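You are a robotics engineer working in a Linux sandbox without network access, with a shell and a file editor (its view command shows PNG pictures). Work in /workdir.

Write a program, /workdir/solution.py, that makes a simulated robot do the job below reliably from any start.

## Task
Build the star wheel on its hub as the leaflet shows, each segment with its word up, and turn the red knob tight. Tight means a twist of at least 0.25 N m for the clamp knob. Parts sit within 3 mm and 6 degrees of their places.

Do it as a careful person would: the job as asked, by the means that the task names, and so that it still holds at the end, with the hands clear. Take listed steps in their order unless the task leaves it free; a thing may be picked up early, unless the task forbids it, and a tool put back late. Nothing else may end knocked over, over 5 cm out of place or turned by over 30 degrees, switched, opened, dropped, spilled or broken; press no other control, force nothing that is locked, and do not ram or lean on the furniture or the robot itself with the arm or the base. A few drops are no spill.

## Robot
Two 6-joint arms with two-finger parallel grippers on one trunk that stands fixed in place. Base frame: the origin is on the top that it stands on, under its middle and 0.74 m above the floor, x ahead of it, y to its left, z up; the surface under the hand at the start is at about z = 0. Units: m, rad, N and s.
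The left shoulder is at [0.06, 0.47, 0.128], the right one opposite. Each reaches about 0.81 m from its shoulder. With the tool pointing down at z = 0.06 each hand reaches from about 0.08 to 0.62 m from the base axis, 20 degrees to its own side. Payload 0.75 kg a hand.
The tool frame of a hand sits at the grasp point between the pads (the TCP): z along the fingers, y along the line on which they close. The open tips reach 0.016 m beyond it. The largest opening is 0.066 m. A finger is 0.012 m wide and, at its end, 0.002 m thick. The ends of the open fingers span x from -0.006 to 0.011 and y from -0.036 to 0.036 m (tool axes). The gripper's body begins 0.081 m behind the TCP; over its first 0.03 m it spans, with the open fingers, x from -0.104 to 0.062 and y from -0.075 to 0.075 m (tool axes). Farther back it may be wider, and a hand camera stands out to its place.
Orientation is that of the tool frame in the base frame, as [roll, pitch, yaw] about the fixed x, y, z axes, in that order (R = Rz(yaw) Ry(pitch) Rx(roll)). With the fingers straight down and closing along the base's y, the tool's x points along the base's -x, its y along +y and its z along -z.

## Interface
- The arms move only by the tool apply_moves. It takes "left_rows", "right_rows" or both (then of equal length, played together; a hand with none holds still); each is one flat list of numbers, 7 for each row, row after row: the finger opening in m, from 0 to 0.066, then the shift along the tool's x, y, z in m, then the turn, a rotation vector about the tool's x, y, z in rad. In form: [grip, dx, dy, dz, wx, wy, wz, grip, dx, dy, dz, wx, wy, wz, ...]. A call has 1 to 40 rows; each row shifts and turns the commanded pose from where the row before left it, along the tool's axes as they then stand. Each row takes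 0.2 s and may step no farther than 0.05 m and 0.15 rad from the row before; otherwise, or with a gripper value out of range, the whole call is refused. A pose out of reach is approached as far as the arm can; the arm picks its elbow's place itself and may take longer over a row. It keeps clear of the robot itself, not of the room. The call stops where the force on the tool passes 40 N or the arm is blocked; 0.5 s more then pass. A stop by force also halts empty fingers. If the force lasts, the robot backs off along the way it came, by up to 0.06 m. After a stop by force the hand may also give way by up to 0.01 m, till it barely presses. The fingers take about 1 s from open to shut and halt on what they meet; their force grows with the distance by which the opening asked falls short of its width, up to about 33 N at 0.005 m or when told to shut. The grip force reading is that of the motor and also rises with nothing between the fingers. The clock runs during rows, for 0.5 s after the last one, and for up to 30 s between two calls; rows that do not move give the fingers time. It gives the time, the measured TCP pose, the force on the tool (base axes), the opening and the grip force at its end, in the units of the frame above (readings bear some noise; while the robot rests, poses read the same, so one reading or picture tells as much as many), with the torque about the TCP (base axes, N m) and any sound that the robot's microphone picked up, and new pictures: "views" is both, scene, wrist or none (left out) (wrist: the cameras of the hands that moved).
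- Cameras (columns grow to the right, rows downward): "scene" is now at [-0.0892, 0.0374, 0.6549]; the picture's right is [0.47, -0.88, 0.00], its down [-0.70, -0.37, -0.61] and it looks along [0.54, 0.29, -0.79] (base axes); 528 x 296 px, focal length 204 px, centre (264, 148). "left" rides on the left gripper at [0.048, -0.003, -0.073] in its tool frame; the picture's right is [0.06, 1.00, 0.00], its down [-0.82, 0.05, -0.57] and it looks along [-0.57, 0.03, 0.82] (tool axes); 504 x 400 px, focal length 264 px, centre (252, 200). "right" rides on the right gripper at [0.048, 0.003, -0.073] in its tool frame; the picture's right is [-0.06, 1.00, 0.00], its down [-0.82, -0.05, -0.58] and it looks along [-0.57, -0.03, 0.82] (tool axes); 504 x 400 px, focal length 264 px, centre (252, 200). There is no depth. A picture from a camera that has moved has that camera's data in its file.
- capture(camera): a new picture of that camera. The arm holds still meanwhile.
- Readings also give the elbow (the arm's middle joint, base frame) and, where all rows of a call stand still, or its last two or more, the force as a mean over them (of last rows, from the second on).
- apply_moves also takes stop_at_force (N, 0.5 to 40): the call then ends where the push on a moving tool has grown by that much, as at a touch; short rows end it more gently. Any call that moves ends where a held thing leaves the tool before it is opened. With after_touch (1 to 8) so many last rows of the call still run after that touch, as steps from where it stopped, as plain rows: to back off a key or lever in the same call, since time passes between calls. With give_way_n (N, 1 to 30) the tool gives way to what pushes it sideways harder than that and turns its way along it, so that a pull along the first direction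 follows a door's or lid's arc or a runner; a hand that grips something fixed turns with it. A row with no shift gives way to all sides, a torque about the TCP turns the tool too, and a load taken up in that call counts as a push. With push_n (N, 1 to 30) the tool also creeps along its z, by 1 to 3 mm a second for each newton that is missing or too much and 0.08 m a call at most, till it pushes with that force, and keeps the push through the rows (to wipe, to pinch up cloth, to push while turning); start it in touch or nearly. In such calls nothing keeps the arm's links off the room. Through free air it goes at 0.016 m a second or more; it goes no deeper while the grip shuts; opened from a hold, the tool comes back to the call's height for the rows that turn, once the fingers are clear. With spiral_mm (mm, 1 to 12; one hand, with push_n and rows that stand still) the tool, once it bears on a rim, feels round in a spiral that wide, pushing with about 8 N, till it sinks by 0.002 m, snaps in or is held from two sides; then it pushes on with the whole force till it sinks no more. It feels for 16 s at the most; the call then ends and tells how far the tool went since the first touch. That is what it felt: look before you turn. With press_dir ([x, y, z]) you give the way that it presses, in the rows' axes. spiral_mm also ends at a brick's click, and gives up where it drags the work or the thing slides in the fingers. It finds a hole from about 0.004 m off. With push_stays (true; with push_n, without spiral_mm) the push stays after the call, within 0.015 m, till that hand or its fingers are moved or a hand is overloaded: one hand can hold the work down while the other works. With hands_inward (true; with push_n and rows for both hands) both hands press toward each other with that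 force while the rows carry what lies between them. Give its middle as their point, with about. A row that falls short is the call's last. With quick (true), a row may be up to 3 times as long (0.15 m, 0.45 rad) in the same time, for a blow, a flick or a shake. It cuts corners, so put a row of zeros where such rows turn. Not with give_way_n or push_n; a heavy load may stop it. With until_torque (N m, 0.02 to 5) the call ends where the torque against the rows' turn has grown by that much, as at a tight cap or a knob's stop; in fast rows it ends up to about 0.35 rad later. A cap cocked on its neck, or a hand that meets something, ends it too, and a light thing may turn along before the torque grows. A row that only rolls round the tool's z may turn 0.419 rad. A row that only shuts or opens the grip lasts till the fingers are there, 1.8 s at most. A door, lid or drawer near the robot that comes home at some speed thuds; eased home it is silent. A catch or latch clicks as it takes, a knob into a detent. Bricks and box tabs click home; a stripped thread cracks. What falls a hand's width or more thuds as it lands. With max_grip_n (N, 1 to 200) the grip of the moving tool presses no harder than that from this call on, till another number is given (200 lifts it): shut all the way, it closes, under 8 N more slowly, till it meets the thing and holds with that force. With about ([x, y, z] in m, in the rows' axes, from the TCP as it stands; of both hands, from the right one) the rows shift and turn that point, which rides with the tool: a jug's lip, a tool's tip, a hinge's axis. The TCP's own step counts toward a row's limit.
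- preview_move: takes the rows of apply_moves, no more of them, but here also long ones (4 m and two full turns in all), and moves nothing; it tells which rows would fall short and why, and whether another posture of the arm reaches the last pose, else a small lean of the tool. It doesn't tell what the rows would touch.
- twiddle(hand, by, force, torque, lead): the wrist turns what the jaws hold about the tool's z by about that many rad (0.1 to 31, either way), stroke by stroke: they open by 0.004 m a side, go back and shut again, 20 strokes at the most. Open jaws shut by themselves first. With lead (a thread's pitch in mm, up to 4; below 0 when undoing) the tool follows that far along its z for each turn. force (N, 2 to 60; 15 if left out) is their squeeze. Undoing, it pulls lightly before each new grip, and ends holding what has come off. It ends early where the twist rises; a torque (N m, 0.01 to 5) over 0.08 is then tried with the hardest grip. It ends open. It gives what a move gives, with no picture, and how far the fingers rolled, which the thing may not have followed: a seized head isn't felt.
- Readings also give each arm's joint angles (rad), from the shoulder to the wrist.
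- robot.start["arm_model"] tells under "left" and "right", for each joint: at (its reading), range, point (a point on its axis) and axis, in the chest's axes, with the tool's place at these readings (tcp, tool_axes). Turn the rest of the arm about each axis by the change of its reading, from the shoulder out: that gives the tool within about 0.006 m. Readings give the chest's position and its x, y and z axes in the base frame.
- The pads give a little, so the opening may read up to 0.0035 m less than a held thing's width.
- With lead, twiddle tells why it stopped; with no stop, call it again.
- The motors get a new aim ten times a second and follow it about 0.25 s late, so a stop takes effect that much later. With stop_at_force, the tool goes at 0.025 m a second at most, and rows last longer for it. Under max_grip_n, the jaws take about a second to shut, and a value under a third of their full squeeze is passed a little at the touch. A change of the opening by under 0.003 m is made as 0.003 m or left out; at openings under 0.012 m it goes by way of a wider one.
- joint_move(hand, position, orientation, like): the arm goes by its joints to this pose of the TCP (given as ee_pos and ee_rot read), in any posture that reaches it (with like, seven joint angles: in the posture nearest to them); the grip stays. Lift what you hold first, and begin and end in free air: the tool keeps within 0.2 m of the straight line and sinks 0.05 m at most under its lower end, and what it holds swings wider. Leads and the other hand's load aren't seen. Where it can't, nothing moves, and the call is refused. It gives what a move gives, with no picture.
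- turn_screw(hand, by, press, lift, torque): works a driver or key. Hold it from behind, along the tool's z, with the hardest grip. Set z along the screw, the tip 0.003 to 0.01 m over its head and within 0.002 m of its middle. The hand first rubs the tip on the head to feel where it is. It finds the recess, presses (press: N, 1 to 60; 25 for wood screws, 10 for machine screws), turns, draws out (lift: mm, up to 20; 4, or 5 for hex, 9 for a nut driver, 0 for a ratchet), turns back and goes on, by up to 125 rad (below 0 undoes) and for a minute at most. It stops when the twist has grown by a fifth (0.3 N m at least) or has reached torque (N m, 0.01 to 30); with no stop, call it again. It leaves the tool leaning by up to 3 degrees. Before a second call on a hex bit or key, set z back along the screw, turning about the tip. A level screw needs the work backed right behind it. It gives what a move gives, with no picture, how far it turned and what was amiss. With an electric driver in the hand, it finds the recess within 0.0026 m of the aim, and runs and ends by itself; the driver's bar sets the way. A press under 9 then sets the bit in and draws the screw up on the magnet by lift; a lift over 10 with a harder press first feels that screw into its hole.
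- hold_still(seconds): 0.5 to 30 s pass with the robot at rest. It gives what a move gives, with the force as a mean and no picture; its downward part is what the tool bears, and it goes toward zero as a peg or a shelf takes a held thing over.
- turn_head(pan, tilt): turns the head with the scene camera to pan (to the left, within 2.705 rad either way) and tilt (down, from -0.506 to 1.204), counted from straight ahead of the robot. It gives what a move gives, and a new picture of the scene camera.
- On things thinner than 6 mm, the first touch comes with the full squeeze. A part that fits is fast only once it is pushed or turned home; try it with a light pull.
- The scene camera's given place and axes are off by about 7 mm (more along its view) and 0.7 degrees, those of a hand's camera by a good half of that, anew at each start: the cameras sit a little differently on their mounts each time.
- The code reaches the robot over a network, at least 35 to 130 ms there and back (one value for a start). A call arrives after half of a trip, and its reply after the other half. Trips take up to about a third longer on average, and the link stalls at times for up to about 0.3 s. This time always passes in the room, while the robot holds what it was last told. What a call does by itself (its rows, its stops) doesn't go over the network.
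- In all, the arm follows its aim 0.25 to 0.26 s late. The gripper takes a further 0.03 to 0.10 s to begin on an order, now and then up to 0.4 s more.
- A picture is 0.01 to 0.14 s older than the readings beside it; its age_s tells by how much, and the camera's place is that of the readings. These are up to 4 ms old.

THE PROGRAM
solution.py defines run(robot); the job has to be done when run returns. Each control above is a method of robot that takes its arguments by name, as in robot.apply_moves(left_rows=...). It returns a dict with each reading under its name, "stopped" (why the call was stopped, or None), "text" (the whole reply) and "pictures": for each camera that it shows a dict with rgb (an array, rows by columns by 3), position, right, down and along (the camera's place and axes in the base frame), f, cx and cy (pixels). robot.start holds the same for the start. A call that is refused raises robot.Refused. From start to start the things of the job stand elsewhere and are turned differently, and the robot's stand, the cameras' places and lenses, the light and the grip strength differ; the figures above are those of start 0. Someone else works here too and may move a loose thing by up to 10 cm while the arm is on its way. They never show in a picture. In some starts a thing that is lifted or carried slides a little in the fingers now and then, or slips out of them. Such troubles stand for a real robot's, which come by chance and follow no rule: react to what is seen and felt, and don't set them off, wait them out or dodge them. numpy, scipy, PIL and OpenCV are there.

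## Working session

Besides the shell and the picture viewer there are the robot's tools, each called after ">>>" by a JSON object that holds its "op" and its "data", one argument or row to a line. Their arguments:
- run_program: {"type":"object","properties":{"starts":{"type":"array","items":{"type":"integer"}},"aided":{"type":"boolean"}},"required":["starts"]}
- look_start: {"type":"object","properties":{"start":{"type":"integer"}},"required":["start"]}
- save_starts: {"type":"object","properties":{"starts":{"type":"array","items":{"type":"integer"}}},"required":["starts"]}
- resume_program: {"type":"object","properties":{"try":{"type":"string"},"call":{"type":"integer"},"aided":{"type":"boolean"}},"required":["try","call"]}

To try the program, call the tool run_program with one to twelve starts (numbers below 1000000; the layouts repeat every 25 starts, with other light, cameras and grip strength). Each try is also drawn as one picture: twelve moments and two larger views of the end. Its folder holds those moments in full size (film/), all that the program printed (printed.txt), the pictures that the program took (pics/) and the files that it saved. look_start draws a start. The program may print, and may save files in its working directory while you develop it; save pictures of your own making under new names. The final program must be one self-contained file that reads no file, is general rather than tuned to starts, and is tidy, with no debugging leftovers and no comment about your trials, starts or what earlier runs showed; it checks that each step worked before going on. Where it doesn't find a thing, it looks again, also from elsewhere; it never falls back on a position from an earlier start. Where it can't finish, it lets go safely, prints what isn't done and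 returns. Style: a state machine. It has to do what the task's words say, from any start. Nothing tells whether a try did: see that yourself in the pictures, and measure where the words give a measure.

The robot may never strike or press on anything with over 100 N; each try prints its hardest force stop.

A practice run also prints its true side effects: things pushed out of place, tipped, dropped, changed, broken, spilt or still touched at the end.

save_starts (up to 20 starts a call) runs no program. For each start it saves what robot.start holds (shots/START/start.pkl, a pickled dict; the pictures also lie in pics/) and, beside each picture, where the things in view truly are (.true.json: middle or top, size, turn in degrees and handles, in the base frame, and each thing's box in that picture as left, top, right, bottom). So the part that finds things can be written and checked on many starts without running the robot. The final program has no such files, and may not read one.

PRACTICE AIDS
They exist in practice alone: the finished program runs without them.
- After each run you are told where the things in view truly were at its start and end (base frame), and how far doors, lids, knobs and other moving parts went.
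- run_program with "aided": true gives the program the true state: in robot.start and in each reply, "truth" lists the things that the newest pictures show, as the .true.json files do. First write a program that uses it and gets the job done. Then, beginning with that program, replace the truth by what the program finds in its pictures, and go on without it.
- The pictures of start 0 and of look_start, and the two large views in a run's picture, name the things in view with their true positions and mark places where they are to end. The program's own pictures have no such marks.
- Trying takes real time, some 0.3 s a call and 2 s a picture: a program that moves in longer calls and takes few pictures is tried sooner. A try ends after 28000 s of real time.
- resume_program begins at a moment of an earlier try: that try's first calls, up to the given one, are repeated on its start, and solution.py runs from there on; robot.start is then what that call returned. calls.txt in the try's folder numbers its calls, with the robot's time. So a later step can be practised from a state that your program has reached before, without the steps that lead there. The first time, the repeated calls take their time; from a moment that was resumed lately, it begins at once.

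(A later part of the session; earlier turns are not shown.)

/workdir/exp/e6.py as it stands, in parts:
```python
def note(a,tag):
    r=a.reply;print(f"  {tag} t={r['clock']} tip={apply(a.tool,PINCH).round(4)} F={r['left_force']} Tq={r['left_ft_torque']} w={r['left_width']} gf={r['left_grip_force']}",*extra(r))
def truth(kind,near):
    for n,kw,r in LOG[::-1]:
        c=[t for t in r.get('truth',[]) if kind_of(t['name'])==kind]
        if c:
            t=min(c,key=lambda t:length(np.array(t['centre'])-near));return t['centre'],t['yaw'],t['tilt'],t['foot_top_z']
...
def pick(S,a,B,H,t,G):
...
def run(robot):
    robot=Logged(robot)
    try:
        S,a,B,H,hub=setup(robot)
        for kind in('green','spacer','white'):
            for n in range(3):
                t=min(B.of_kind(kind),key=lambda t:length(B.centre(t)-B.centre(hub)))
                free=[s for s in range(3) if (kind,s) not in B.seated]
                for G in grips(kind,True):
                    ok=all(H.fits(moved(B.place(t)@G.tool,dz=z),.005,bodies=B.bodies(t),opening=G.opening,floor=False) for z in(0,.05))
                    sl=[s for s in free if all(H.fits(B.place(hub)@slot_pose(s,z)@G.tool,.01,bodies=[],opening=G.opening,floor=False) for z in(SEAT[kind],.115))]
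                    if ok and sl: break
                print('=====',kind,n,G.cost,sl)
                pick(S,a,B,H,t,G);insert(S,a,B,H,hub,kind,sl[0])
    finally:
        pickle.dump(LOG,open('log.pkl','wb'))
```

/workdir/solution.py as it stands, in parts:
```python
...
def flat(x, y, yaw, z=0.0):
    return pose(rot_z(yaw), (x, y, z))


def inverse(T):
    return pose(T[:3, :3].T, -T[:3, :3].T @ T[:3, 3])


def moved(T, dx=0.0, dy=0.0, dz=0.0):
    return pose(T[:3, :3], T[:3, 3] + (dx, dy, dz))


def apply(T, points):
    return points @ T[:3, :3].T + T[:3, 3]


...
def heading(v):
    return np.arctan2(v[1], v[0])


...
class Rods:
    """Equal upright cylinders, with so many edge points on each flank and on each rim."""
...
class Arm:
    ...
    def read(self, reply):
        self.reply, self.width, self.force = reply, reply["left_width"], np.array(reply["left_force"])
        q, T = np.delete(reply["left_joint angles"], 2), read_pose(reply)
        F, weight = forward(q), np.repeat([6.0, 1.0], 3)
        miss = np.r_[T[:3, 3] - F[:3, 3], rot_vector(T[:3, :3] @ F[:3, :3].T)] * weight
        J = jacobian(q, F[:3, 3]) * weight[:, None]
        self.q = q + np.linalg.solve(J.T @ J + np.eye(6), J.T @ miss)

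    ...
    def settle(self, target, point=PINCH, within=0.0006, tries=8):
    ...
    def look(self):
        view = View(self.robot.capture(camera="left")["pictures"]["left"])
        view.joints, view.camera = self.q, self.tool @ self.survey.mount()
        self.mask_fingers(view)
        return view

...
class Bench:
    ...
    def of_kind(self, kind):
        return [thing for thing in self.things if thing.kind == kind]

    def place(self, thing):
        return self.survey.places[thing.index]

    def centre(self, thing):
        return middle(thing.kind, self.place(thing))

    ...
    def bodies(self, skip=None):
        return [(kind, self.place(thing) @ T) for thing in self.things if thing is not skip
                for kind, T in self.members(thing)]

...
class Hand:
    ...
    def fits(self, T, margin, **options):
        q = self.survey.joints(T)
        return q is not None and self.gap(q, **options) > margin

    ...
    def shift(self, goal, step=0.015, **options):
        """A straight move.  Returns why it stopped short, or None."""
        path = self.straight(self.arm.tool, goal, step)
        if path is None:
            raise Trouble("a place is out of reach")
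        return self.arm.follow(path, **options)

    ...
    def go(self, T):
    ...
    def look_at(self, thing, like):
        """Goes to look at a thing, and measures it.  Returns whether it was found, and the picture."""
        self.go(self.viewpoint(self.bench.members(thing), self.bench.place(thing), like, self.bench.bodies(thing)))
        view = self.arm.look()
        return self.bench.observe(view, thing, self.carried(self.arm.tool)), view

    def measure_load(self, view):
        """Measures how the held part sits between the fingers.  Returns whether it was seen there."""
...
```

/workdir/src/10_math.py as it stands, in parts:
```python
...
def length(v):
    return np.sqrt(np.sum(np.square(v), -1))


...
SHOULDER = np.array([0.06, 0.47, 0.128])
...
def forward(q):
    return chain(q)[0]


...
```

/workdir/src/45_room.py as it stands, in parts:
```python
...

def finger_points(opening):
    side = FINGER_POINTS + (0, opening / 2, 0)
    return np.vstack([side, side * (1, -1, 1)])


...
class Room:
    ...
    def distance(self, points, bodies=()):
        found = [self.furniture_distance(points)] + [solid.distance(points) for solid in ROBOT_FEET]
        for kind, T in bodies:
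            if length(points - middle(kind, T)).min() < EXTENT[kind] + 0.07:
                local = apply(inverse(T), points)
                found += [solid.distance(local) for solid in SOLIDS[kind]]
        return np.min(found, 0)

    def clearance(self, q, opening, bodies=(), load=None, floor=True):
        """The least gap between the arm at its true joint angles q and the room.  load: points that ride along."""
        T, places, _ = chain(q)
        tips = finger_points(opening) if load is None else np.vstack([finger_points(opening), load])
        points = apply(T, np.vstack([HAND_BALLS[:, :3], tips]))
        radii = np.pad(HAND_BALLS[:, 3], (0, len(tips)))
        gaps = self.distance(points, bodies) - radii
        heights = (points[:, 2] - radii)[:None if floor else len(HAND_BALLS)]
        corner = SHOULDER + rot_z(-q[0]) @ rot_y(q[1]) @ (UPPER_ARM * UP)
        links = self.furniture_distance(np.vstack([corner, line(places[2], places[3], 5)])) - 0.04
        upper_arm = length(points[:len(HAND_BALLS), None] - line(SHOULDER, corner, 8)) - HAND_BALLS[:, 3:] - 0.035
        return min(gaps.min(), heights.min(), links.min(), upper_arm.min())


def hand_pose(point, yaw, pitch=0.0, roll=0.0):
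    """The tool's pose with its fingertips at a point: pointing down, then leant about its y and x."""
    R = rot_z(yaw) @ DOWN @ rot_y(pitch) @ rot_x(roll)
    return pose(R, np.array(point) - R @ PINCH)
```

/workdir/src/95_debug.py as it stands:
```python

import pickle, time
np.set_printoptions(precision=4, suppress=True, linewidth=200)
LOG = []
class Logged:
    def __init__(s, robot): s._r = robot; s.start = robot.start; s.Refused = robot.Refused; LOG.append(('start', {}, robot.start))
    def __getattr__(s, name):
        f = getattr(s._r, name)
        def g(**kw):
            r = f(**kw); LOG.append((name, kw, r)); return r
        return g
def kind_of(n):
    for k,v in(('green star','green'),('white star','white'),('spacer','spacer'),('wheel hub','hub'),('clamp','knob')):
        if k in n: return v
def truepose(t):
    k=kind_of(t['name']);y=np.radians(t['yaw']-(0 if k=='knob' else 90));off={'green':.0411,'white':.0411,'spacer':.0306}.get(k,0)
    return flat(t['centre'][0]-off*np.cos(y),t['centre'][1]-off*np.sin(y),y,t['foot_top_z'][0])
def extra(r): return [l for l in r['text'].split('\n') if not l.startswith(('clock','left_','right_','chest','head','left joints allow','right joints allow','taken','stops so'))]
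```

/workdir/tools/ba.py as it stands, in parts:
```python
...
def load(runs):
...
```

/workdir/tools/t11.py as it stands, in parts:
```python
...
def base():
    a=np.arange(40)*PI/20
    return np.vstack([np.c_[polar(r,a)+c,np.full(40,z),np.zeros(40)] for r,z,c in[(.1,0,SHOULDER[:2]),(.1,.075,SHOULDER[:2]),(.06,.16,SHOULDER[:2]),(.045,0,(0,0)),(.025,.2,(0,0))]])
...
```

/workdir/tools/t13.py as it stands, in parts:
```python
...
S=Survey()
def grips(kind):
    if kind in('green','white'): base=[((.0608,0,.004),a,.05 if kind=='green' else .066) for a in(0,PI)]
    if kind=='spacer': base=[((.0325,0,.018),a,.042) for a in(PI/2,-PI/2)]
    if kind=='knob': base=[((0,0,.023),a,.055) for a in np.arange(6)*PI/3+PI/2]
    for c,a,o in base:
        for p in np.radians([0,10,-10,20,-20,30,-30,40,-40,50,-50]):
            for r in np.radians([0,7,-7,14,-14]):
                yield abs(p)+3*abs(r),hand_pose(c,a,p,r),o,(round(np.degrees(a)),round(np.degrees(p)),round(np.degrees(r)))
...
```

View /workdir/view/a.png

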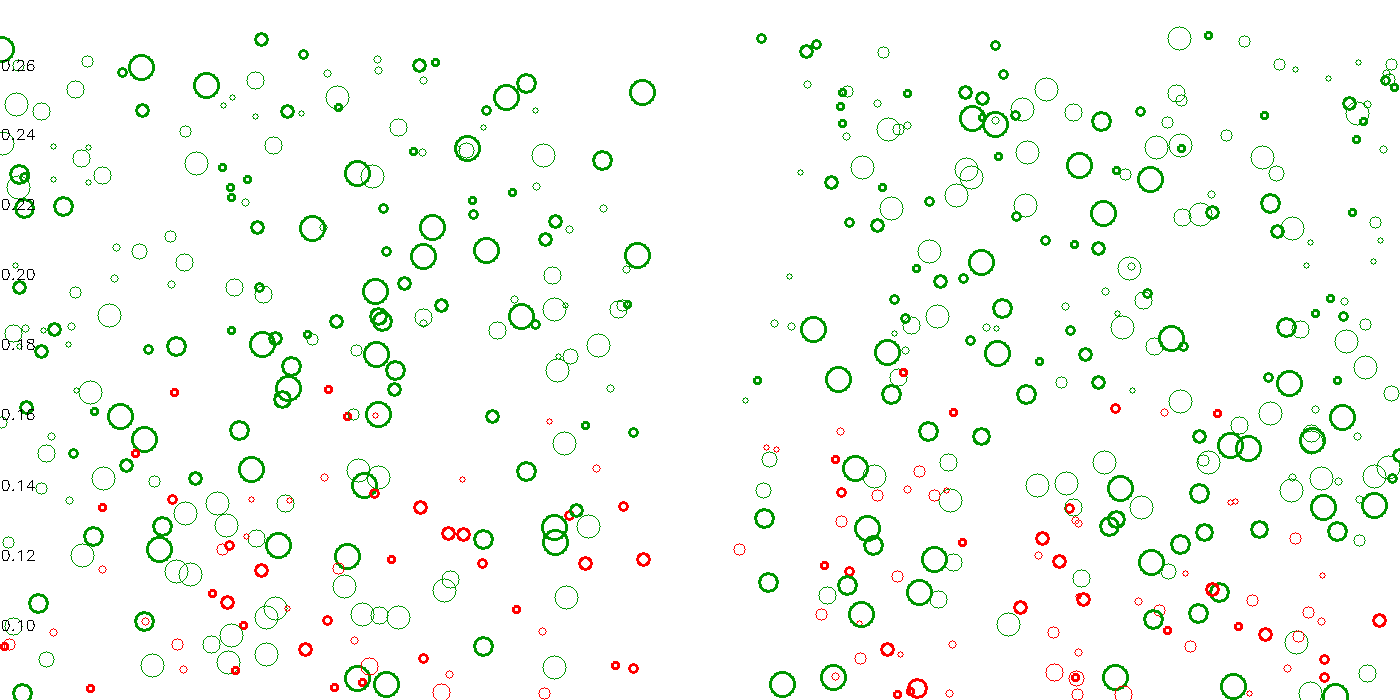

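```bash
cd /workdir && cat > tools/t15.py <<'EOF'
from common import *
from scipy.optimize import minimize
D=pickle.load(open('runs/010_start0/prev.pkl','rb'))
Ts=np.array([forward(q) for q,g,t in D]);y=np.array(['body' in t for q,g,t in D]);G=np.array([g for q,g,t in D]);Q=np.array([q for q,g,t in D])
def feat(p):
    c=SHOULDER[:2]+p[:2];out=[]
    for z0,h,r in(p[2:5],p[5:8]):
        w=Ts[:,:3,3]+Ts[:,:3,2]*z0
        out.append(np.hypot(length(w[:,:2]-c),w[:,2]-h)-r)
    return np.array(out)
def loss(p,s):
    f=feat(p).min(0);return np.logaddexp(0,np.where(y,f,-f)/s).sum()
p=np.array([0,0,-.05,.04,.17,-.12,.1,.15])
for s in(.01,.005,.003,.002):
    p=minimize(loss,p,args=(s,),method='Nelder-Mead',options=dict(maxiter=6000)).x
    F=feat(p);f=F.min(0);print(s,p.round(3),((f<0)!=y).sum(),np.bincount(F.argmin(0)[y]),np.sort(f[y])[-5:],np.sort(f[~y])[:5])
for i in np.argsort(-np.where(y,f,-f))[:8]: print(y[i],f[i].round(4),Q[i],Ts[i,:3,3],D[i][2][-130:])
EOF
python3 tools/t15.py
```

```text
0.01 [-0.004  0.003 -0.049  0.013  0.178 -0.072  0.146  0.103] 44 [191  10] [0.0086 0.0108 0.0123 0.0152 0.0152] [-0.0153 -0.0116 -0.0103 -0.0103 -0.007 ]
0.005 [-0.004  0.001 -0.055  0.017  0.18  -0.058  0.165  0.094] 43 [191  10] [0.0068 0.0084 0.0102 0.0102 0.0147] [-0.0168 -0.014  -0.0104 -0.0101 -0.0085]
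0.003 [-0.005  0.001 -0.054  0.013  0.182 -0.051  0.171  0.092] 43 [192   9] [0.0063 0.0076 0.0094 0.0095 0.0141] [-0.0171 -0.0146 -0.0114 -0.0108 -0.0092]
0.002 [-0.005  0.001 -0.053  0.012  0.183 -0.052  0.176  0.092] 44 [192   9] [0.0063 0.0076 0.0089 0.0092 0.014 ] [-0.0173 -0.0148 -0.0118 -0.011  -0.0094]
False -0.0173 [ 0.5435 -0.6371  2.7664 -0.0346  0.9348  0.3638] [0.1822 0.4027 0.0463] every row is in reach
False -0.0148 [ 1.4461 -0.5537  2.7209 -0.      0.9744 -0.1784] [0.0775 0.33   0.046 ] every row is in reach
True 0.014 [ 0.5038 -0.4147  2.5578  0.265   1.2586 -2.4505] [0.1568 0.3597 0.0764] w 3 (row 3: the arm would meet the robot's body; short by 0.011 m and 0.105 rad; no clear posture reaches the last pose from here)
False -0.0118 [-0.1872 -0.3993  2.7342 -0.      0.8068  2.6162] [0.2121 0.4988 0.02  ] every row is in reach
False -0.011 [-0.3062 -0.5188  2.7099  0.171   0.9931  2.8003] [0.202  0.485  0.0458] every row is in reach
False -0.0094 [ 1.1298 -0.4849  2.6895 -0.1612  1.0105  0.5485] [0.1449 0.3539 0.0458] every row is in reach
True 0.0092 [ 0.2847 -0.3764  2.6156  0.1763  1.021  -2.4282] [0.2038 0.3968 0.0465]  no clear posture reaches the last pose from here; it does with the tool turned by [0.227, 0.122, -0.052] rad about the base axes)
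True 0.0089 [ 2.1969 -0.1177  2.717  -0.8616  0.8751 -0.6146] [0.0611 0.2727 0.0146] ; no clear posture reaches the last pose from here; it does with the tool turned by [0.192, -0.07, 0.157] rad about the base axes)
```

```bash
cd /workdir && cat > tools/t15.py <<'EOF'
from common import *
from scipy.optimize import minimize
D=pickle.load(open('runs/010_start0/prev.pkl','rb'))
Ts=np.array([forward(q) for q,g,t in D]);y=np.array(['body' in t for q,g,t in D]);G=np.array([g for q,g,t in D]);Q=np.array([q for q,g,t in D])
def feat(p):
    c=SHOULDER[:2];out=[]
    for x0,y0,z0,h,r in(p[:5],p[5:10]):
      for s in(1,-1):
        w=Ts[:,:3,3]+Ts[:,:3,:3]@(x0,s*y0,z0)
        out.append(np.hypot(length(w[:,:2]-c),np.maximum(w[:,2]-h,0))-r)
    return np.array(out)
def loss(p,s):
    f=feat(p).min(0);return np.logaddexp(0,np.where(y,f,-f)/s).sum()
rng=np.random.default_rng(0);res=[]
for k in range(8):
  p=np.array([0,.033,-.05,.04,.15,0,.06,-.09,.1,.09])+rng.normal(0,.015,10)
  for s in(.01,.004,.002):
    p=minimize(loss,p,args=(s,),method='Nelder-Mead',options=dict(maxiter=3000)).x
  F=feat(p);f=F.min(0);print(loss(p,.002).round(),p.round(3),((f<0)!=y).sum(),np.bincount(F.argmin(0)[y]),np.sort(f[y])[-5:],np.sort(f[~y])[:5]);res.append((loss(p,.002),p))
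p=min(res,key=lambda r:r[0])[1];f=feat(p).min(0)
for i in np.argsort(-np.where(y,f,-f))[:8]: print(y[i],f[i].round(4),Q[i],Ts[i,:3,3],D[i][2][60:150])
EOF
python3 tools/t15.py
```

```text
85.0 [-0.002  0.029 -0.058  0.038  0.154  0.01   0.066 -0.116  0.083  0.08 ] 24 [ 97 104] [0.0053 0.0064 0.0077 0.0291 0.032 ] [-0.0078 -0.0077 -0.0076 -0.0071 -0.0043]
53.0 [-0.002  0.029 -0.054  0.029  0.157 -0.002  0.038 -0.061  0.179  0.062] 22 [92 99  5  5] [0.0024 0.0035 0.0048 0.0066 0.0085] [-0.0092 -0.0077 -0.0075 -0.0052 -0.0051]
81.0 [-0.002  0.028 -0.053  0.035  0.153  0.001  0.068 -0.164  0.073  0.135] 24 [ 96 103   1   1] [0.0059 0.0064 0.0072 0.0291 0.0327] [-0.0082 -0.0075 -0.0073 -0.0057 -0.0034]
82.0 [-0.008  0.036 -0.056  0.039  0.146  0.002  0.03  -0.053  0.038  0.149] 23 [39 44 58 60] [0.0058 0.0063 0.0066 0.0298 0.0308] [-0.0087 -0.0085 -0.0063 -0.0047 -0.0041]
85.0 [-0.002  0.029 -0.058  0.038  0.154 -0.007  0.086 -0.139  0.118 -0.015] 24 [ 97 104] [0.0053 0.0064 0.0077 0.0291 0.032 ] [-0.0078 -0.0077 -0.0076 -0.0071 -0.0043]
85.0 [-0.002  0.029 -0.058  0.038  0.154  0.009  0.054 -0.197 -0.055  0.146] 24 [ 97 104] [0.0053 0.0064 0.0077 0.0291 0.032 ] [-0.0078 -0.0077 -0.0076 -0.0071 -0.0043]
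53.0 [-0.002  0.029 -0.054  0.029  0.157 -0.001  0.035 -0.056  0.172  0.065] 22 [92 99  5  5] [0.0024 0.0033 0.0049 0.0067 0.0086] [-0.009  -0.0077 -0.0074 -0.0052 -0.0051]
82.0 [-0.001  0.029 -0.05   0.032  0.153 -0.007  0.067 -0.199  0.186  0.076] 22 [ 95 104   2] [0.0056 0.0069 0.0071 0.0305 0.0339] [-0.0076 -0.0073 -0.0068 -0.0065 -0.0043]
False -0.009 [-0.1872 -0.3993  2.7342 -0.      0.8068  2.6162] [0.2121 0.4988 0.02  ] 
True 0.0086 [-0.1277 -0.5348  2.6056  0.1241  1.2074 -0.9064] [0.1969 0.4643 0.0757]  the robot's body; short by 0.006 m and 0.017 rad; no clear posture reaches the last pose 
False -0.0077 [ 0.0529 -0.2876  2.7006 -0.4619  0.8414  2.0627] [0.2242 0.5279 0.0204] 
False -0.0074 [ 0.5435 -0.6371  2.7664 -0.0346  0.9348  0.3638] [0.1822 0.4027 0.0463] 
True 0.0067 [ 0.5038 -0.4147  2.5578  0.265   1.2586 -2.4505] [0.1568 0.3597 0.0764]  the robot's body; short by 0.011 m and 0.105 rad; no clear posture reaches the last pose 
False -0.0052 [-0.1805 -1.0307  2.665   0.0982  1.4278 -2.4642] [0.1507 0.4668 0.1159] 
False -0.0051 [ 1.3843 -0.3386  2.6883 -0.      0.7919 -1.1787] [0.0915 0.3029 0.02  ] 
True 0.0049 [ 0.6627 -0.5212  2.8289 -0.0506  0.63    0.1837] [0.1938 0.3732 0.0205]  the robot's body; short by 0.006 m and 0.017 rad; no clear posture reaches the last pose 
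```

```bash
cd /workdir && python3 - <<'EOF'
s=open('src/45_room.py').read()
s=s.replace("""        return min(gaps.min(), heights.min(), links.min(), upper_arm.min())
""","""        guarded = min(foot.distance(apply(T, GUARD_POINTS)).min() - radius for foot, radius in GUARDS)
        return min(gaps.min(), heights.min(), links.min(), upper_arm.min(), guarded)
""")
s=s.replace("""

def finger_points""","""
# The robot's controller keeps these points of the hand so far from the arm's own base.
GUARD_POINTS = np.array([(0, 0.03, -0.055), (0, -0.03, -0.055)])
GUARDS = [(Rods(0, 0, 0.03, 0, 0, [SHOULDER[:2]]), 0.158), (Rods(0, 0, 0.178, 0, 0, [SHOULDER[:2]]), 0.068)]


def finger_points""",1)
open('src/45_room.py','w').write(s)
s=open('exp/e6.py').read()
s=s.replace("""    finally:""","""        t=B.of_kind('knob')[0]
        for G in grips('knob',True):
            if all(H.fits(moved(B.place(t)@G.tool,dz=z),.005,bodies=B.bodies(t),opening=G.opening,floor=False) for z in(0,.05)): break
        pick(S,a,B,H,t,G);print(G.cost,a.q)
        az=heading(B.centre(hub)-SHOULDER)
        ok,view=H.look_at(hub,hand_pose((0,0,0),az));H.measure_load(view);print('hub',ok,B.centre(hub),truth('hub',B.centre(hub)))
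        yaw=heading((hand_pose((0,0,0),az)@H.load)[:,0])
        target=lambda z:flat(*B.centre(hub)[:2],yaw,z)@inverse(H.load)
        H.go(target(.125));H.shift(target(.098),.008);H.measure_load(a.look());pt=H.load[:3,3];print('load',H.load)
        a.settle(target(.096),pt);note(a,'above')
        print('STATE',repr(dict(errors=S.errors,hub=B.place(hub),load=H.load,command=a.command,bias=a.bias)),len(LOG))
        pickle.dump((S.errors,B.place(hub),H.load,a.command,a.bias),open('state.pkl','wb'))
    finally:""")
open('exp/e8.py','w').write(s)
EOF
python3 tools/t13.py; cat src/[1-7]*.py src/95_debug.py exp/e8.py > solution.py
```

```text
0  hub r0.39 d0.212 green(0.20,0.39,y98):(30, 7) white(0.50,0.03,y-179):(10, 0)
1  hub r0.46 d0.109 green(0.20,0.49,y164):None spacer(0.18,0.33,y104):(-20, 0) white(0.49,-0.02,y-8):(-30, 0)
2  hub r0.35 d0.173 knob(0.19,0.39,y112):(10, 0)
3  hub r0.41 d0.236 white(0.48,-0.03,y171):(20, 0)
4  hub r0.16 d0.044 green(0.52,0.51,y-5):(0, -7) white(0.46,-0.03,y-129):(-10, -14)
5  hub r0.33 d0.221 green(0.23,0.48,y98):None white(0.48,0.00,y-179):(20, 0)
6  hub r0.38 d0.198 white(0.49,-0.02,y166):(20, 0)
7  hub r0.41 d0.200 green(0.20,0.39,y74):(30, 14)
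8  hub r0.40 d0.179 green(0.24,0.49,y-150):(-10, 0) green(0.17,0.33,y173):(20, 0) white(0.46,-0.03,y167):(20, 0)
9  hub r0.43 d0.215 green(0.13,0.25,y160):(-10, 0) spacer(0.21,0.44,y31):(-30, 0) white(0.49,0.04,y-150):(0, -7)
10  hub r0.35 d0.230 green(0.22,0.47,y158):(30, 0) spacer(0.17,0.34,y42):(20, 0) white(0.45,-0.01,y-160):(30, 0)
11  hub r0.41 d0.199 spacer(0.17,0.27,y125):(-10, 0) white(0.47,-0.02,y178):(20, 0)
12  hub r0.45 d0.181 green(0.22,0.47,y-160):(30, 0) white(0.52,0.00,y2):(-40, 0)
13  hub r0.29 d0.182 spacer(0.20,0.43,y35):(-30, -7)
14  hub r0.40 d0.196 spacer(0.21,0.41,y95):(-10, 0) spacer(0.27,0.53,y3):(10, 0) white(0.40,-0.04,y171):(10, 0) white(0.51,-0.07,y-180):(40, -7)
15  hub r0.44 d0.176 white(0.47,0.01,y160):(10, 0)
16  hub r0.39 d0.249 spacer(0.20,0.30,y-85):(10, 0)
17  hub r0.43 d0.179 white(0.51,-0.02,y166):(20, 0)
18  hub r0.45 d0.165 green(0.23,0.47,y-158):(20, 0) spacer(0.18,0.34,y-167):(20, 0) white(0.48,-0.02,y175):(20, 0)
19  hub r0.40 d0.177 green(0.21,0.40,y-89):(10, 0)
20  hub r0.41 d0.192 green(0.21,0.47,y-142):None white(0.45,-0.01,y61):(20, 0)
21  hub r0.40 d0.199 white(0.53,-0.05,y172):(40, 0)
22  hub r0.50 d0.099 green(0.10,0.27,y-19):(10, 0) white(0.32,-0.08,y-90):(-20, 0) white(0.46,-0.01,y-151):(0, -14)
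23  hub r0.40 d0.255 spacer(0.11,0.27,y-41):(-20, 0) white(0.46,0.02,y170):(10, 0)
24  hub r0.41 d0.183 white(0.53,-0.06,y5):(-50, 14)
```

>>> {"op": "run_program", "data": {
  "starts": [2,16],
  "aided": true
}}

```text
start 2: the program crashed; ended at 252 s after 222 calls; force stops 0; side effects: sw spacer1 is still touched; picture: runs/011_start2/film.png
truly, at the start (base frame, m): star wheel hub middle [0.306, 0.22, 0.046], turned -110.0 degrees; green star segment middle [0.287, 0.525, 0.007], turned -7.0 degrees; spacer block middle [0.204, 0.212, 0.014], turned -85.0 degrees; white star segment middle [0.138, -0.02, 0.006], turned 84.0 degrees; green star segment middle [0.043, 0.18, 0.007], turned -69.0 degrees; spacer block middle [0.175, 0.109, 0.014], turned -70.0 degrees; white star segment middle [0.272, -0.003, 0.006], turned -67.0 degrees; green star segment middle [0.321, 0.403, 0.007], turned -157.0 degrees; spacer block middle [0.434, 0.204, 0.014], turned -94.0 degrees; white star segment middle [0.395, 0.015, 0.006], turned -96.0 degrees; clamp knob middle [0.194, 0.389, 0.018], turned 112.0 degrees; valve island leaflet middle [0.566, -0.452, 0.133], turned -90.0 degrees; solenoid coil middle [0.296, -0.268, 0.015], turned -90.0 degrees; fittings block middle [0.332, -0.698, 0.01], turned -90.0 degrees; solenoid coil middle [0.296, -0.208, 0.015], turned -90.0 degrees; blue valve middle [0.192, -0.268, 0.013], turned -90.0 degrees
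truly, at the end (base frame, m): star wheel hub middle [0.307, 0.22, 0.046], turned -109.0 degrees; green star segment middle [0.315, 0.18, 0.029], turned 10.0 degrees; spacer block middle [0.279, 0.23, 0.05], turned -109.0 degrees; white star segment middle [0.138, -0.02, 0.006], turned 84.0 degrees; green star segment middle [0.268, 0.234, 0.029], turned -109.0 degrees; spacer block middle [0.372, 0.338, 0.178], turned 131.0 degrees; white star segment middle [0.272, -0.003, 0.006], turned -67.0 degrees; green star segment middle [0.339, 0.247, 0.029], turned 131.0 degrees; spacer block middle [0.313, 0.19, 0.05], turned 10.0 degrees; white star segment middle [0.395, 0.015, 0.006], turned -96.0 degrees; clamp knob middle [0.194, 0.389, 0.018], turned 112.0 degrees; valve island leaflet middle [0.566, -0.452, 0.133], turned -90.0 degrees; star wheel leaflet middle [0.577, 0.293, 0.133], turned -90.0 degrees; solenoid coil middle [0.296, -0.268, 0.015], turned -90.0 degrees; fittings block middle [0.332, -0.698, 0.01], turned -90.0 degrees; solenoid coil middle [0.296, -0.208, 0.015], turned -90.0 degrees
08 0.219  0.03  ] ([0.307, 0.219, 0.046], -109.0, 0, [0.0, 0.092])
 held 84 0.91 [-0.1 -0.1  0.1 -1.4  2.9 -0.1]
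   z 82.9 [-0.   0.1 -0.   1.1 -1.5 -0.2] [-0.1 -1.1  0.2]
   z 81.5 [-0.3  0.3 -0.   0.9 -1.5 -0.3] [-0.5 -0.6 -0.2]
   z 80.3 [-0.2  0.4 -0.   1.8 -1.3  0.2] [ 1.   0.4 -0.7]
   z 79.1 [-0.2  0.2 -0.   1.6 -1.4  0.1] [-0.4 -0.4 -0.4]
   z 78.2 [-0.3  0.3 -0.   0.9 -1.8 -0.3] [ 0.8 -0.2  0.8]
   z 76.6 [-0.3 -0.5 -0.  -0.9  0.   0.2] [ 0.7  0.3 -0.1]
   z 75.6 [-0.3 -0.6 -0.  -0.   1.4 -0.3] [0.6 0.1 0.7]
   z 74.1 [ 0.5 -0.2 -0.  -0.7 -3.9 -0.8] [-0.6  0.8  0.3]
   z 72.2 [ 0.5 -0.2 -0.  -3.4 -6.4 -0.8] [-1.6  0.3  0.4]
  slide 0.0546 [-0.4  0.3 -0.  -3.3 -3.2 -1.3] t=227.8 tip=[0.3173 0.1868 0.073 ] F=[0.4, -0.6, 1.3] Tq=[0.03, 0.05, -0.07] w=0.0263 gf=32.9
  slide 0.0472 [ 0.2 -0.3 -0.   2.8  2.3  0.6] t=228.8 tip=[0.3166 0.1876 0.0656] F=[0.6, -0.8, 0.9] Tq=[0.05, 0.05, 0.05] w=0.0263 gf=33.5
 held 66 0.73 [-0.   0.  -0.   3.9  0.2 -0.2]
  open t=230.5 tip=[0.3164 0.1871 0.065 ] F=[0.0, -0.7, 1.0] Tq=[0.02, 0.04, -0.02] w=0.034 gf=0.0
after True [0.3103 0.2201 0.03  ] ([0.307, 0.22, 0.046], -109.0, 0, [0.0, 0.092]) ([0.313, 0.19, 0.05], 10.0, 0, [0.036, 0.064])
===== spacer 2 0.574532925199433 [0]
inspect spacer True [0.1777 0.109  0.014 ] ([0.175, 0.109, 0.014], -70.0, 0, [0.0, 0.028])
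 hover True [0.1777 0.1089 0.014 ]
  down t=240.5 tip=[0.1761 0.1079 0.0184] F=[0.2, 0.7, 1.5] Tq=[0.04, 0.01, -0.02] w=0.0422 gf=0.1
  shut t=241.7 tip=[0.176  0.1084 0.0179] F=[-0.1, -1.1, 4.7] Tq=[0.01, 0.08, 0.0] w=0.0274 gf=32.6
 miss at grip [0.3 0.  0.7 2.6 0.7 0.7]
  lift t=243.4 tip=[0.175  0.1094 0.0673] F=[-0.1, -0.4, -2.4] Tq=[-0.05, -0.06, 0.04] w=0.0274 gf=32.9
 held True 70 0.8641975308641975 [  0.8   4.1   1.4   5.1   6.8 -96.5]
hub True [0.3105 0.22   0.03  ] ([0.307, 0.22, 0.046], -109.0, 0, [0.0, 0.092])
Traceback (most recent call last):
  File "solution.py", line 1121, in run
    pick(S,a,B,H,t,G);insert(S,a,B,H,hub,kind,sl[0])
                      ~~~~~~^^^^^^^^^^^^^^^^^^^^^^^^
  File "solution.py", line 1091, in insert
    H.go(target(.115));H.shift(target(PIN_TOP+.006),.008)
    ~~~~^^^^^^^^^^^^^^
  File "solution.py", line 979, in go
    raise Trouble("no free way to a place")
<run_path>.Trouble: no free way to a place

start 16: the program ran to its end; ended at 493 s after 404 calls; force stops 0; side effects: sw knob is still touched; picture: runs/011_start16/film.png
truly, at the start (base frame, m): star wheel hub middle [0.315, 0.173, 0.046], turned -72.0 degrees; green star segment middle [0.225, 0.426, 0.007], turned 129.0 degrees; spacer block middle [0.509, 0.195, 0.014], turned -112.0 degrees; white star segment middle [0.261, 0.009, 0.006], turned -140.0 degrees; green star segment middle [0.371, 0.396, 0.007], turned -103.0 degrees; spacer block middle [0.424, 0.284, 0.014], turned 13.0 degrees; white star segment middle [0.392, 0.015, 0.006], turned -93.0 degrees; green star segment middle [0.489, 0.401, 0.007], turned -115.0 degrees; spacer block middle [0.195, 0.299, 0.014], turned 5.0 degrees; white star segment middle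 [0.507, 0.071, 0.006], turned -87.0 degrees; clamp knob middle [0.174, 0.148, 0.018], turned 6.0 degrees; solenoid coil middle [0.396, -0.268, 0.015], turned -90.0 degrees; valve island leaflet middle [0.666, -0.452, 0.133], turned -90.0 degrees; blue valve middle [0.292, -0.268, 0.013], turned -90.0 degrees; fittings block middle [0.432, -0.698, 0.01], turned -90.0 degrees; pressure gauge middle [0.46, -0.733, 0.039], turned -90.0 degrees
truly, at the end (base frame, m): star wheel hub middle [0.316, 0.175, 0.046], turned -72.0 degrees; green star segment middle [0.278, 0.163, 0.029], turned -72.0 degrees; white star segment middle [0.325, 0.216, 0.07], turned 169.0 degrees; white star segment middle [0.277, 0.162, 0.07], turned -71.0 degrees; white star segment middle [0.347, 0.148, 0.07], turned 48.0 degrees; clamp knob middle [0.317, 0.174, 0.113], turned -78.0 degrees; solenoid coil middle [0.396, -0.268, 0.015], turned -90.0 degrees; valve island leaflet middle [0.666, -0.452, 0.133], turned -90.0 degrees; blue valve middle [0.292, -0.268, 0.013], turned -90.0 degrees; fittings block middle [0.432, -0.698, 0.01], turned -90.0 degrees; pressure gauge middle [0.46, -0.733, 0.039], turned -90.0 degrees; solenoid coil middle [0.396, -0.208, 0.015], turned -90.0 degrees; red valve middle [0.292, -0.208, 0.013], turned -90.0 degrees; green valve middle [0.292, -0.148, 0.013], turned -90.0 degrees; star wheel leaflet middle [0.669, 0.206, 0.133], turned -90.0 degrees; solenoid coil middle [0.396, -0.148, 0.015], turned -90.0 degrees
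-0.7 -0.5  0.  -4.2  2.  -1.1] [-0.8  0.6 -0.7]
   z 80.7 [-0.7 -0.2  0.  -2.4  1.2  0.6] [ 1.1 -1.   3. ]
   z 80.6 [-0.7 -0.1  0.  -1.8  1.7  0.7] [ 1.9 -0.3  5.7]
   z 78.6 [ 0.9  1.2  0.   6.6 -3.9  2.4] [-0.9 -0.9  1.1]
   z 76.9 [ 0.9  0.2  0.   2.1 -2.7  1.1] [-1.3 -1.   0.8]
   z 76.4 [ 0.6  0.5  0.   3.8 -2.  -0.1] [ 0.8 -1.9  1.2]
   z 74.6 [ 0.7  0.4  0.   1.5 -3.3 -1.9] [-0.3 -0.4  1.2]
   z 72.1 [ 0.9  0.4  0.  -3.5 -5.8 -2.1] [-2.2  0.1  0.3]
  slide 0.0644 [ 0.8  0.7  0.  -4.6 -7.  -1.5] t=456.7 tip=[0.3629 0.1441 0.0674] F=[-2.1, -0.2, 2.5] Tq=[0.08, 0.09, 0.07] w=0.0512 gf=29.0
 held 88 0.87 [ 0.3  0.6  0.5  7.2  9.4 -9.2]
  open t=457.8 tip=[0.3647 0.1441 0.0668] F=[-0.6, -0.3, 1.1] Tq=[0.0, 0.05, 0.05] w=0.0653 gf=0.0
after True [0.3185 0.1829 0.03  ] ([0.316, 0.175, 0.046], -72.0, 0, [0.0, 0.092]) ([0.347, 0.148, 0.07], 48.0, 0, [0.064, 0.076])
inspect knob True [0.1761 0.1528 0.017 ] ([0.174, 0.148, 0.018], 6.0, 0, [0.0, 0.036])
 hover True [0.1761 0.1527 0.017 ]
  down t=469.2 tip=[0.1727 0.1504 0.0239] F=[0.0, -0.4, 1.2] Tq=[-0.01, -0.02, -0.06] w=0.0562 gf=0.1
  shut t=471.0 tip=[0.1727 0.1507 0.0236] F=[1.1, -0.2, 5.8] Tq=[0.14, 0.17, -0.04] w=0.04 gf=32.8
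 miss at grip [ 0.2 -0.3 -0.6  0.8  2.9 -2.9]
  lift t=472.8 tip=[0.1705 0.1514 0.0743] F=[-0.4, 0.4, -2.7] Tq=[-0.05, 0.0, 0.01] w=0.04 gf=33.1
 held True 51 0.7611940298507462 [-0.7 -0.5 -0.9 -3.7  4.4 22.8]
0.0 [1.2286 0.0237 2.0162 0.0537 1.073  1.8778]
hub True [0.3183 0.1829 0.03  ] ([0.316, 0.175, 0.046], -72.0, 0, [0.0, 0.092])
load [[-0.881  -0.473  -0.0078  0.001 ]
 [-0.473   0.881  -0.002   0.    ]
 [ 0.0079  0.0019 -1.      0.0396]
 [ 0.      0.      0.      1.    ]]
  above t=492.6 tip=[0.3161 0.185  0.1195] F=[2.3, -2.5, -2.4] Tq=[0.03, 0.04, 0.02] w=0.04 gf=32.6
STATE {'errors': array([ 0.    ,  0.0023, -0.003 , -0.0589,  0.0228, -0.0109,  0.    ,  0.0028,  0.0033,  0.0154,  0.0312,  0.    , -0.0008,  0.002 ,  0.0037,  0.003 ,  0.0025,  0.003 ]), 'hub': array([[ 0.1788, -0.9839,  0.    ,  0.3183],
       [ 0.9839,  0.1788,  0.    ,  0.1829],
       [ 0.    ,  0.    ,  1.    ,  0.    ],
       [ 0.    ,  0.    ,  0.    ,  1.    ]]), 'load': array([[-0.881 , -0.473 , -0.0078,  0.001 ],
       [-0.473 ,  0.881 , -0.002 ,  0.    ],
       [ 0.0079,  0.0019, -1.    ,  0.0396],
       [ 0.    ,  0.    ,  0.    ,  1.    ]]), 'command': array([ 0.833 ,  0.1032,  1.7269,  0.0751,  1.257 , -0.0125]), 'bias': array([-0.002 , -0.0077, -0.0062,  0.0128, -0.0046, -0.0041])} 405
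```

```bash
cd /workdir && grep -v '^   z' runs/011_start16/printed.txt | cut -c1-170 | grep -v 'slide\|down\|hover\|shut\|miss\|lift' | head -90; awk '/^   z/{print}' runs/011_start16/printed.txt | awk -F'[][]' '{split($4,a," "); if (a[3]>3) print}'
```

```text
look green True [('green', True), ('spacer', True)] [0.003  0.0029 0.0027]
look green True [('green', True)] [0.0029 0.0029 0.0025]
look spacer True [('knob', False)] [0.0029 0.0028 0.0023]
look spacer True [] [0.0029 0.0027 0.0023]
look hub True [('spacer', True), ('spacer', True)] [0.001  0.0014 0.0022]
look knob True [] [0.001  0.0013 0.0021]
look white True [] [0.001  0.0011 0.0021]
look white True [('spacer', True), ('white', True)] [0.0008 0.0009 0.001 ]
look white True [] [0.0008 0.0009 0.001 ]
look hub True [('spacer', True), ('white', True), ('white', True)] [0.0005 0.0006 0.0009]
look hub True [('spacer', True), ('spacer', True), ('white', True), ('green', True), ('spacer', True)] [0.0005 0.0004 0.0007]
look hub True [('white', True), ('knob', False)] [0.0004 0.0004 0.0007]
[[  0.4   1.1  -4.7 -60.   25.8  -9.4]
 [  0.    4.7   3.9  22.8  46.3   0. ]
 [ -1.    1.6   4.    2.2   1.9   2.6]]
===== green 0 0.0 [0, 1]
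inspect green True [0.3674 0.4041 0.007 ] ([0.371, 0.396, 0.007], -103.0, 0, [0.0, 0.014])
 held True 71 0.8658536585365854 [ -1.4   0.4  -0.6   4.3 -16.1  -3.1]
hub True [0.3166 0.1812 0.03  ] ([0.315, 0.173, 0.046], -72.0, 0, [0.0, 0.092])
 held 82 1.0 [ 0.  -0.1  0.1 -2.  -0.2  0.9]
 held 71 0.84 [-0.5 -0.2 -0.2  1.7 20.5 -0.2]
  open t=86.9 tip=[0.3286 0.2424 0.0264] F=[0.1, -0.2, 1.5] Tq=[0.06, 0.02, 0.02] w=0.0488 gf=0.0
after True [0.3167 0.1817 0.03  ] ([0.315, 0.173, 0.046], -73.0, 0, [0.0, 0.092]) ([0.324, 0.214, 0.029], 167.0, 0, [0.022, 0.036])
===== green 1 0.17453292519943295 [1]
inspect green True [0.2214 0.4318 0.007 ] ([0.225, 0.426, 0.007], 129.0, 0, [0.0, 0.014])
 held True 82 0.9879518072289156 [ 0.5  0.2 -0.5 -4.4 -0.6 -2.3]
hub True [0.3168 0.1814 0.03  ] ([0.315, 0.173, 0.046], -73.0, 0, [0.0, 0.092])
 held 82 0.98 [-0.4 -0.   0.3 -3.3 16.3  1.2]
 held 71 0.85 [-0.3 -0.1  0.1 -2.3  7.6  1.3]
  open t=134.1 tip=[0.2613 0.1638 0.0274] F=[-0.8, -0.1, 1.3] Tq=[-0.01, -0.01, -0.01] w=0.0477 gf=0.1
after True [0.3171 0.1816 0.03  ] ([0.315, 0.174, 0.046], -73.0, 0, [0.0, 0.092]) ([0.276, 0.162, 0.029], -72.0, 0, [0.022, 0.036])
===== green 2 0.3 [2]
inspect green True [0.4859 0.4116 0.007 ] ([0.489, 0.401, 0.007], -115.0, 0, [0.0, 0.014])
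 held True 97 0.8818181818181818 [ 1.3  0.5 -1.1  0.5 10.1 -8.7]
hub True [0.3175 0.1818 0.03  ] ([0.315, 0.174, 0.046], -73.0, 0, [0.0, 0.092])
 held 94 0.84 [ 0.  -0.1 -0.3  3.2 -5.6  0.3]
 held 91 0.81 [  0.   -0.   -0.8   7.9 -13.2   0.7]
  open t=184.9 tip=[0.3634 0.1428 0.0279] F=[1.1, -1.5, 0.1] Tq=[0.04, 0.05, 0.06] w=0.0475 gf=0.0
after True [0.3188 0.1818 0.03  ] ([0.316, 0.174, 0.046], -72.0, 0, [0.0, 0.092]) ([0.347, 0.147, 0.029], 48.0, 0, [0.022, 0.036])
===== spacer 0 0.0 [0, 1, 2]
inspect spacer True [0.4229 0.2932 0.014 ] ([0.424, 0.284, 0.014], 13.0, 0, [0.0, 0.028])
 held True 82 0.9111111111111111 [  0.3   0.9  -0.6   0.6  -5.1 -21.6]
hub True [0.3184 0.1818 0.03  ] ([0.316, 0.174, 0.046], -72.0, 0, [0.0, 0.092])
 held 87 0.95 [-0.   0.   0.  -0.2 -0.3 -0.8]
 held 81 0.88 [ 0.  -0.1  0.  -2.3 -1.2 -0.8]
  open t=228.9 tip=[0.3249 0.2152 0.0652] F=[-0.9, -0.2, 0.5] Tq=[-0.01, -0.05, 0.03] w=0.0342 gf=0.0
after True [0.3174 0.1822 0.03  ] ([0.316, 0.174, 0.046], -72.0, 0, [0.0, 0.092]) ([0.323, 0.204, 0.05], 168.0, 0, [0.036, 0.064])
===== spacer 1 0.17453292519943295 [1, 2]
inspect spacer True [0.1941 0.3042 0.014 ] ([0.195, 0.299, 0.014], 5.0, 0, [0.0, 0.028])
 held True 57 0.9047619047619048 [  0.3   2.5   1.3  -3.8   7.2 -74.4]
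hub True [0.3175 0.1822 0.03  ] ([0.316, 0.174, 0.046], -72.0, 0, [0.0, 0.092])
 held 60 0.95 [ 0.1 -0.1  0.  -5.1 -4.1 -0.1]
 held 55 0.87 [-0.1  0.4 -0.2 15.   3.4 -2.1]
  open t=269.9 tip=[0.2851 0.1705 0.0642] F=[-1.1, -0.4, 2.1] Tq=[0.05, -0.05, 0.06] w=0.0346 gf=0.0
after True [0.3185 0.1822 0.03  ] ([0.317, 0.174, 0.046], -72.0, 0, [0.0, 0.092]) ([0.288, 0.165, 0.05], -71.0, 0, [0.036, 0.064])
===== spacer 2 0.0 [2]
inspect spacer True [0.509  0.2062 0.014 ] ([0.509, 0.195, 0.014], -112.0, 0, [0.0, 0.028])
 held True 81 0.8901098901098901 [  0.2   0.8  -1.5   1.4   0.9 -17.2]
hub True [0.3186 0.1823 0.03  ] ([0.317, 0.174, 0.046], -72.0, 0, [0.0, 0.092])
 held 81 0.89 [-0.   0.  -0.   0.2  0.8 -0.6]
 held 79 0.87 [-0.  -0.1  0.1 -2.6  0.3  0.3]
  open t=313.2 tip=[0.3436 0.1612 0.0661] F=[0.1, 0.8, 0.6] Tq=[-0.03, 0.02, -0.02] w=0.0342 gf=0.1
after True [0.318  0.1832 0.03  ] ([0.316, 0.175, 0.046], -72.0, 0, [0.0, 0.092]) ([0.339, 0.155, 0.05], 48.0, 0, [0.036, 0.064])
===== white 0 0.0 [0, 1]
inspect white True [0.2651 0.0153 0.006 ] ([0.261, 0.009, 0.006], -140.0, 0, [0.0, 0.012])
 held True 85 0.9770114942528736 [-1.1  0.5  0.7  4.6  2.9 -4.4]
hub True [0.3179 0.1831 0.03  ] ([0.316, 0.175, 0.046], -72.0, 0, [0.0, 0.092])
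 held 86 0.99 [ 0.3  0.1 -0.2  0.3 -9.4 -1. ]
 held 78 0.9 [ 0.1  0.  -0.6  1.5 -9.9 -0.9]
  open t=361.9 tip=[0.3292 0.2441 0.0679] F=[-1.8, 0.5, 0.5] Tq=[-0.03, -0.06, -0.01] w=0.0651 gf=0.0
after True [0.3175 0.183  0.03  ] ([0.316, 0.175, 0.046], -72.0, 0, [0.0, 0.092]) ([0.325, 0.216, 0.07], 169.0, 0, [0.064, 0.076])
===== white 1 0.0 [1]
inspect white True [0.3968 0.0238 0.006 ] ([0.392, 0.015, 0.006], -93.0, 0, [0.0, 0.012])
 held True 90 1.0 [-1.2  0.4 -0.1  0.8  8.9 -4.9]
hub True [0.3177 0.1829 0.03  ] ([0.316, 0.175, 0.046], -72.0, 0, [0.0, 0.092])
 held 86 0.97 [ 0.1  0.  -0.3  3.2 -5.5 -0.2]
 held 82 0.92 [ 0.  -0.  -0.7 -1.9 -8.1 -0. ]
  open t=403.8 tip=[0.259  0.1627 0.0669] F=[1.4, -0.1, 0.6] Tq=[0.01, -0.03, -0.06] w=0.065 gf=0.2
after True [0.3178 0.1833 0.03  ] ([0.316, 0.175, 0.046], -72.0, 0, [0.0, 0.092]) ([0.277, 0.162, 0.07], -71.0, 0, [0.064, 0.076])
===== white 2 0.3 [2]
inspect white True [0.5106 0.0819 0.006 ] ([0.507, 0.071, 0.006], -87.0, 0, [0.0, 0.012])
 held True 90 0.8490566037735849 [  0.5   0.5  -0.7   5.5 -27.   -5.9]
hub True [0.3178 0.1831 0.03  ] ([0.316, 0.175, 0.046], -72.0, 0, [0.0, 0.092])
 held 84 0.81 [ 0.   0.  -0.1  0.2 -0.2 -0.9]
 held 88 0.87 [ 0.3  0.6  0.5  7.2  9.4 -9.2]
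  open t=457.8 tip=[0.3647 0.1441 0.0668] F=[-0.6, -0.3, 1.1] Tq=[0.0, 0.05, 0.05] w=0.0653 gf=0.0
after True [0.3185 0.1829 0.03  ] ([0.316, 0.175, 0.046], -72.0, 0, [0.0, 0.092]) ([0.347, 0.148, 0.07], 48.0, 0, [0.064, 0.076])
inspect knob True [0.1761 0.1528 0.017 ] ([0.174, 0.148, 0.018], 6.0, 0, [0.0, 0.036])
 held True 51 0.7611940298507462 [-0.7 -0.5 -0.9 -3.7  4.4 22.8]
0.0 [1.2286 0.0237 2.0162 0.0537 1.073  1.8778]
   z 80.6 [-0.7 -0.1  0.  -1.8  1.7  0.7] [ 1.9 -0.3  5.7]
```

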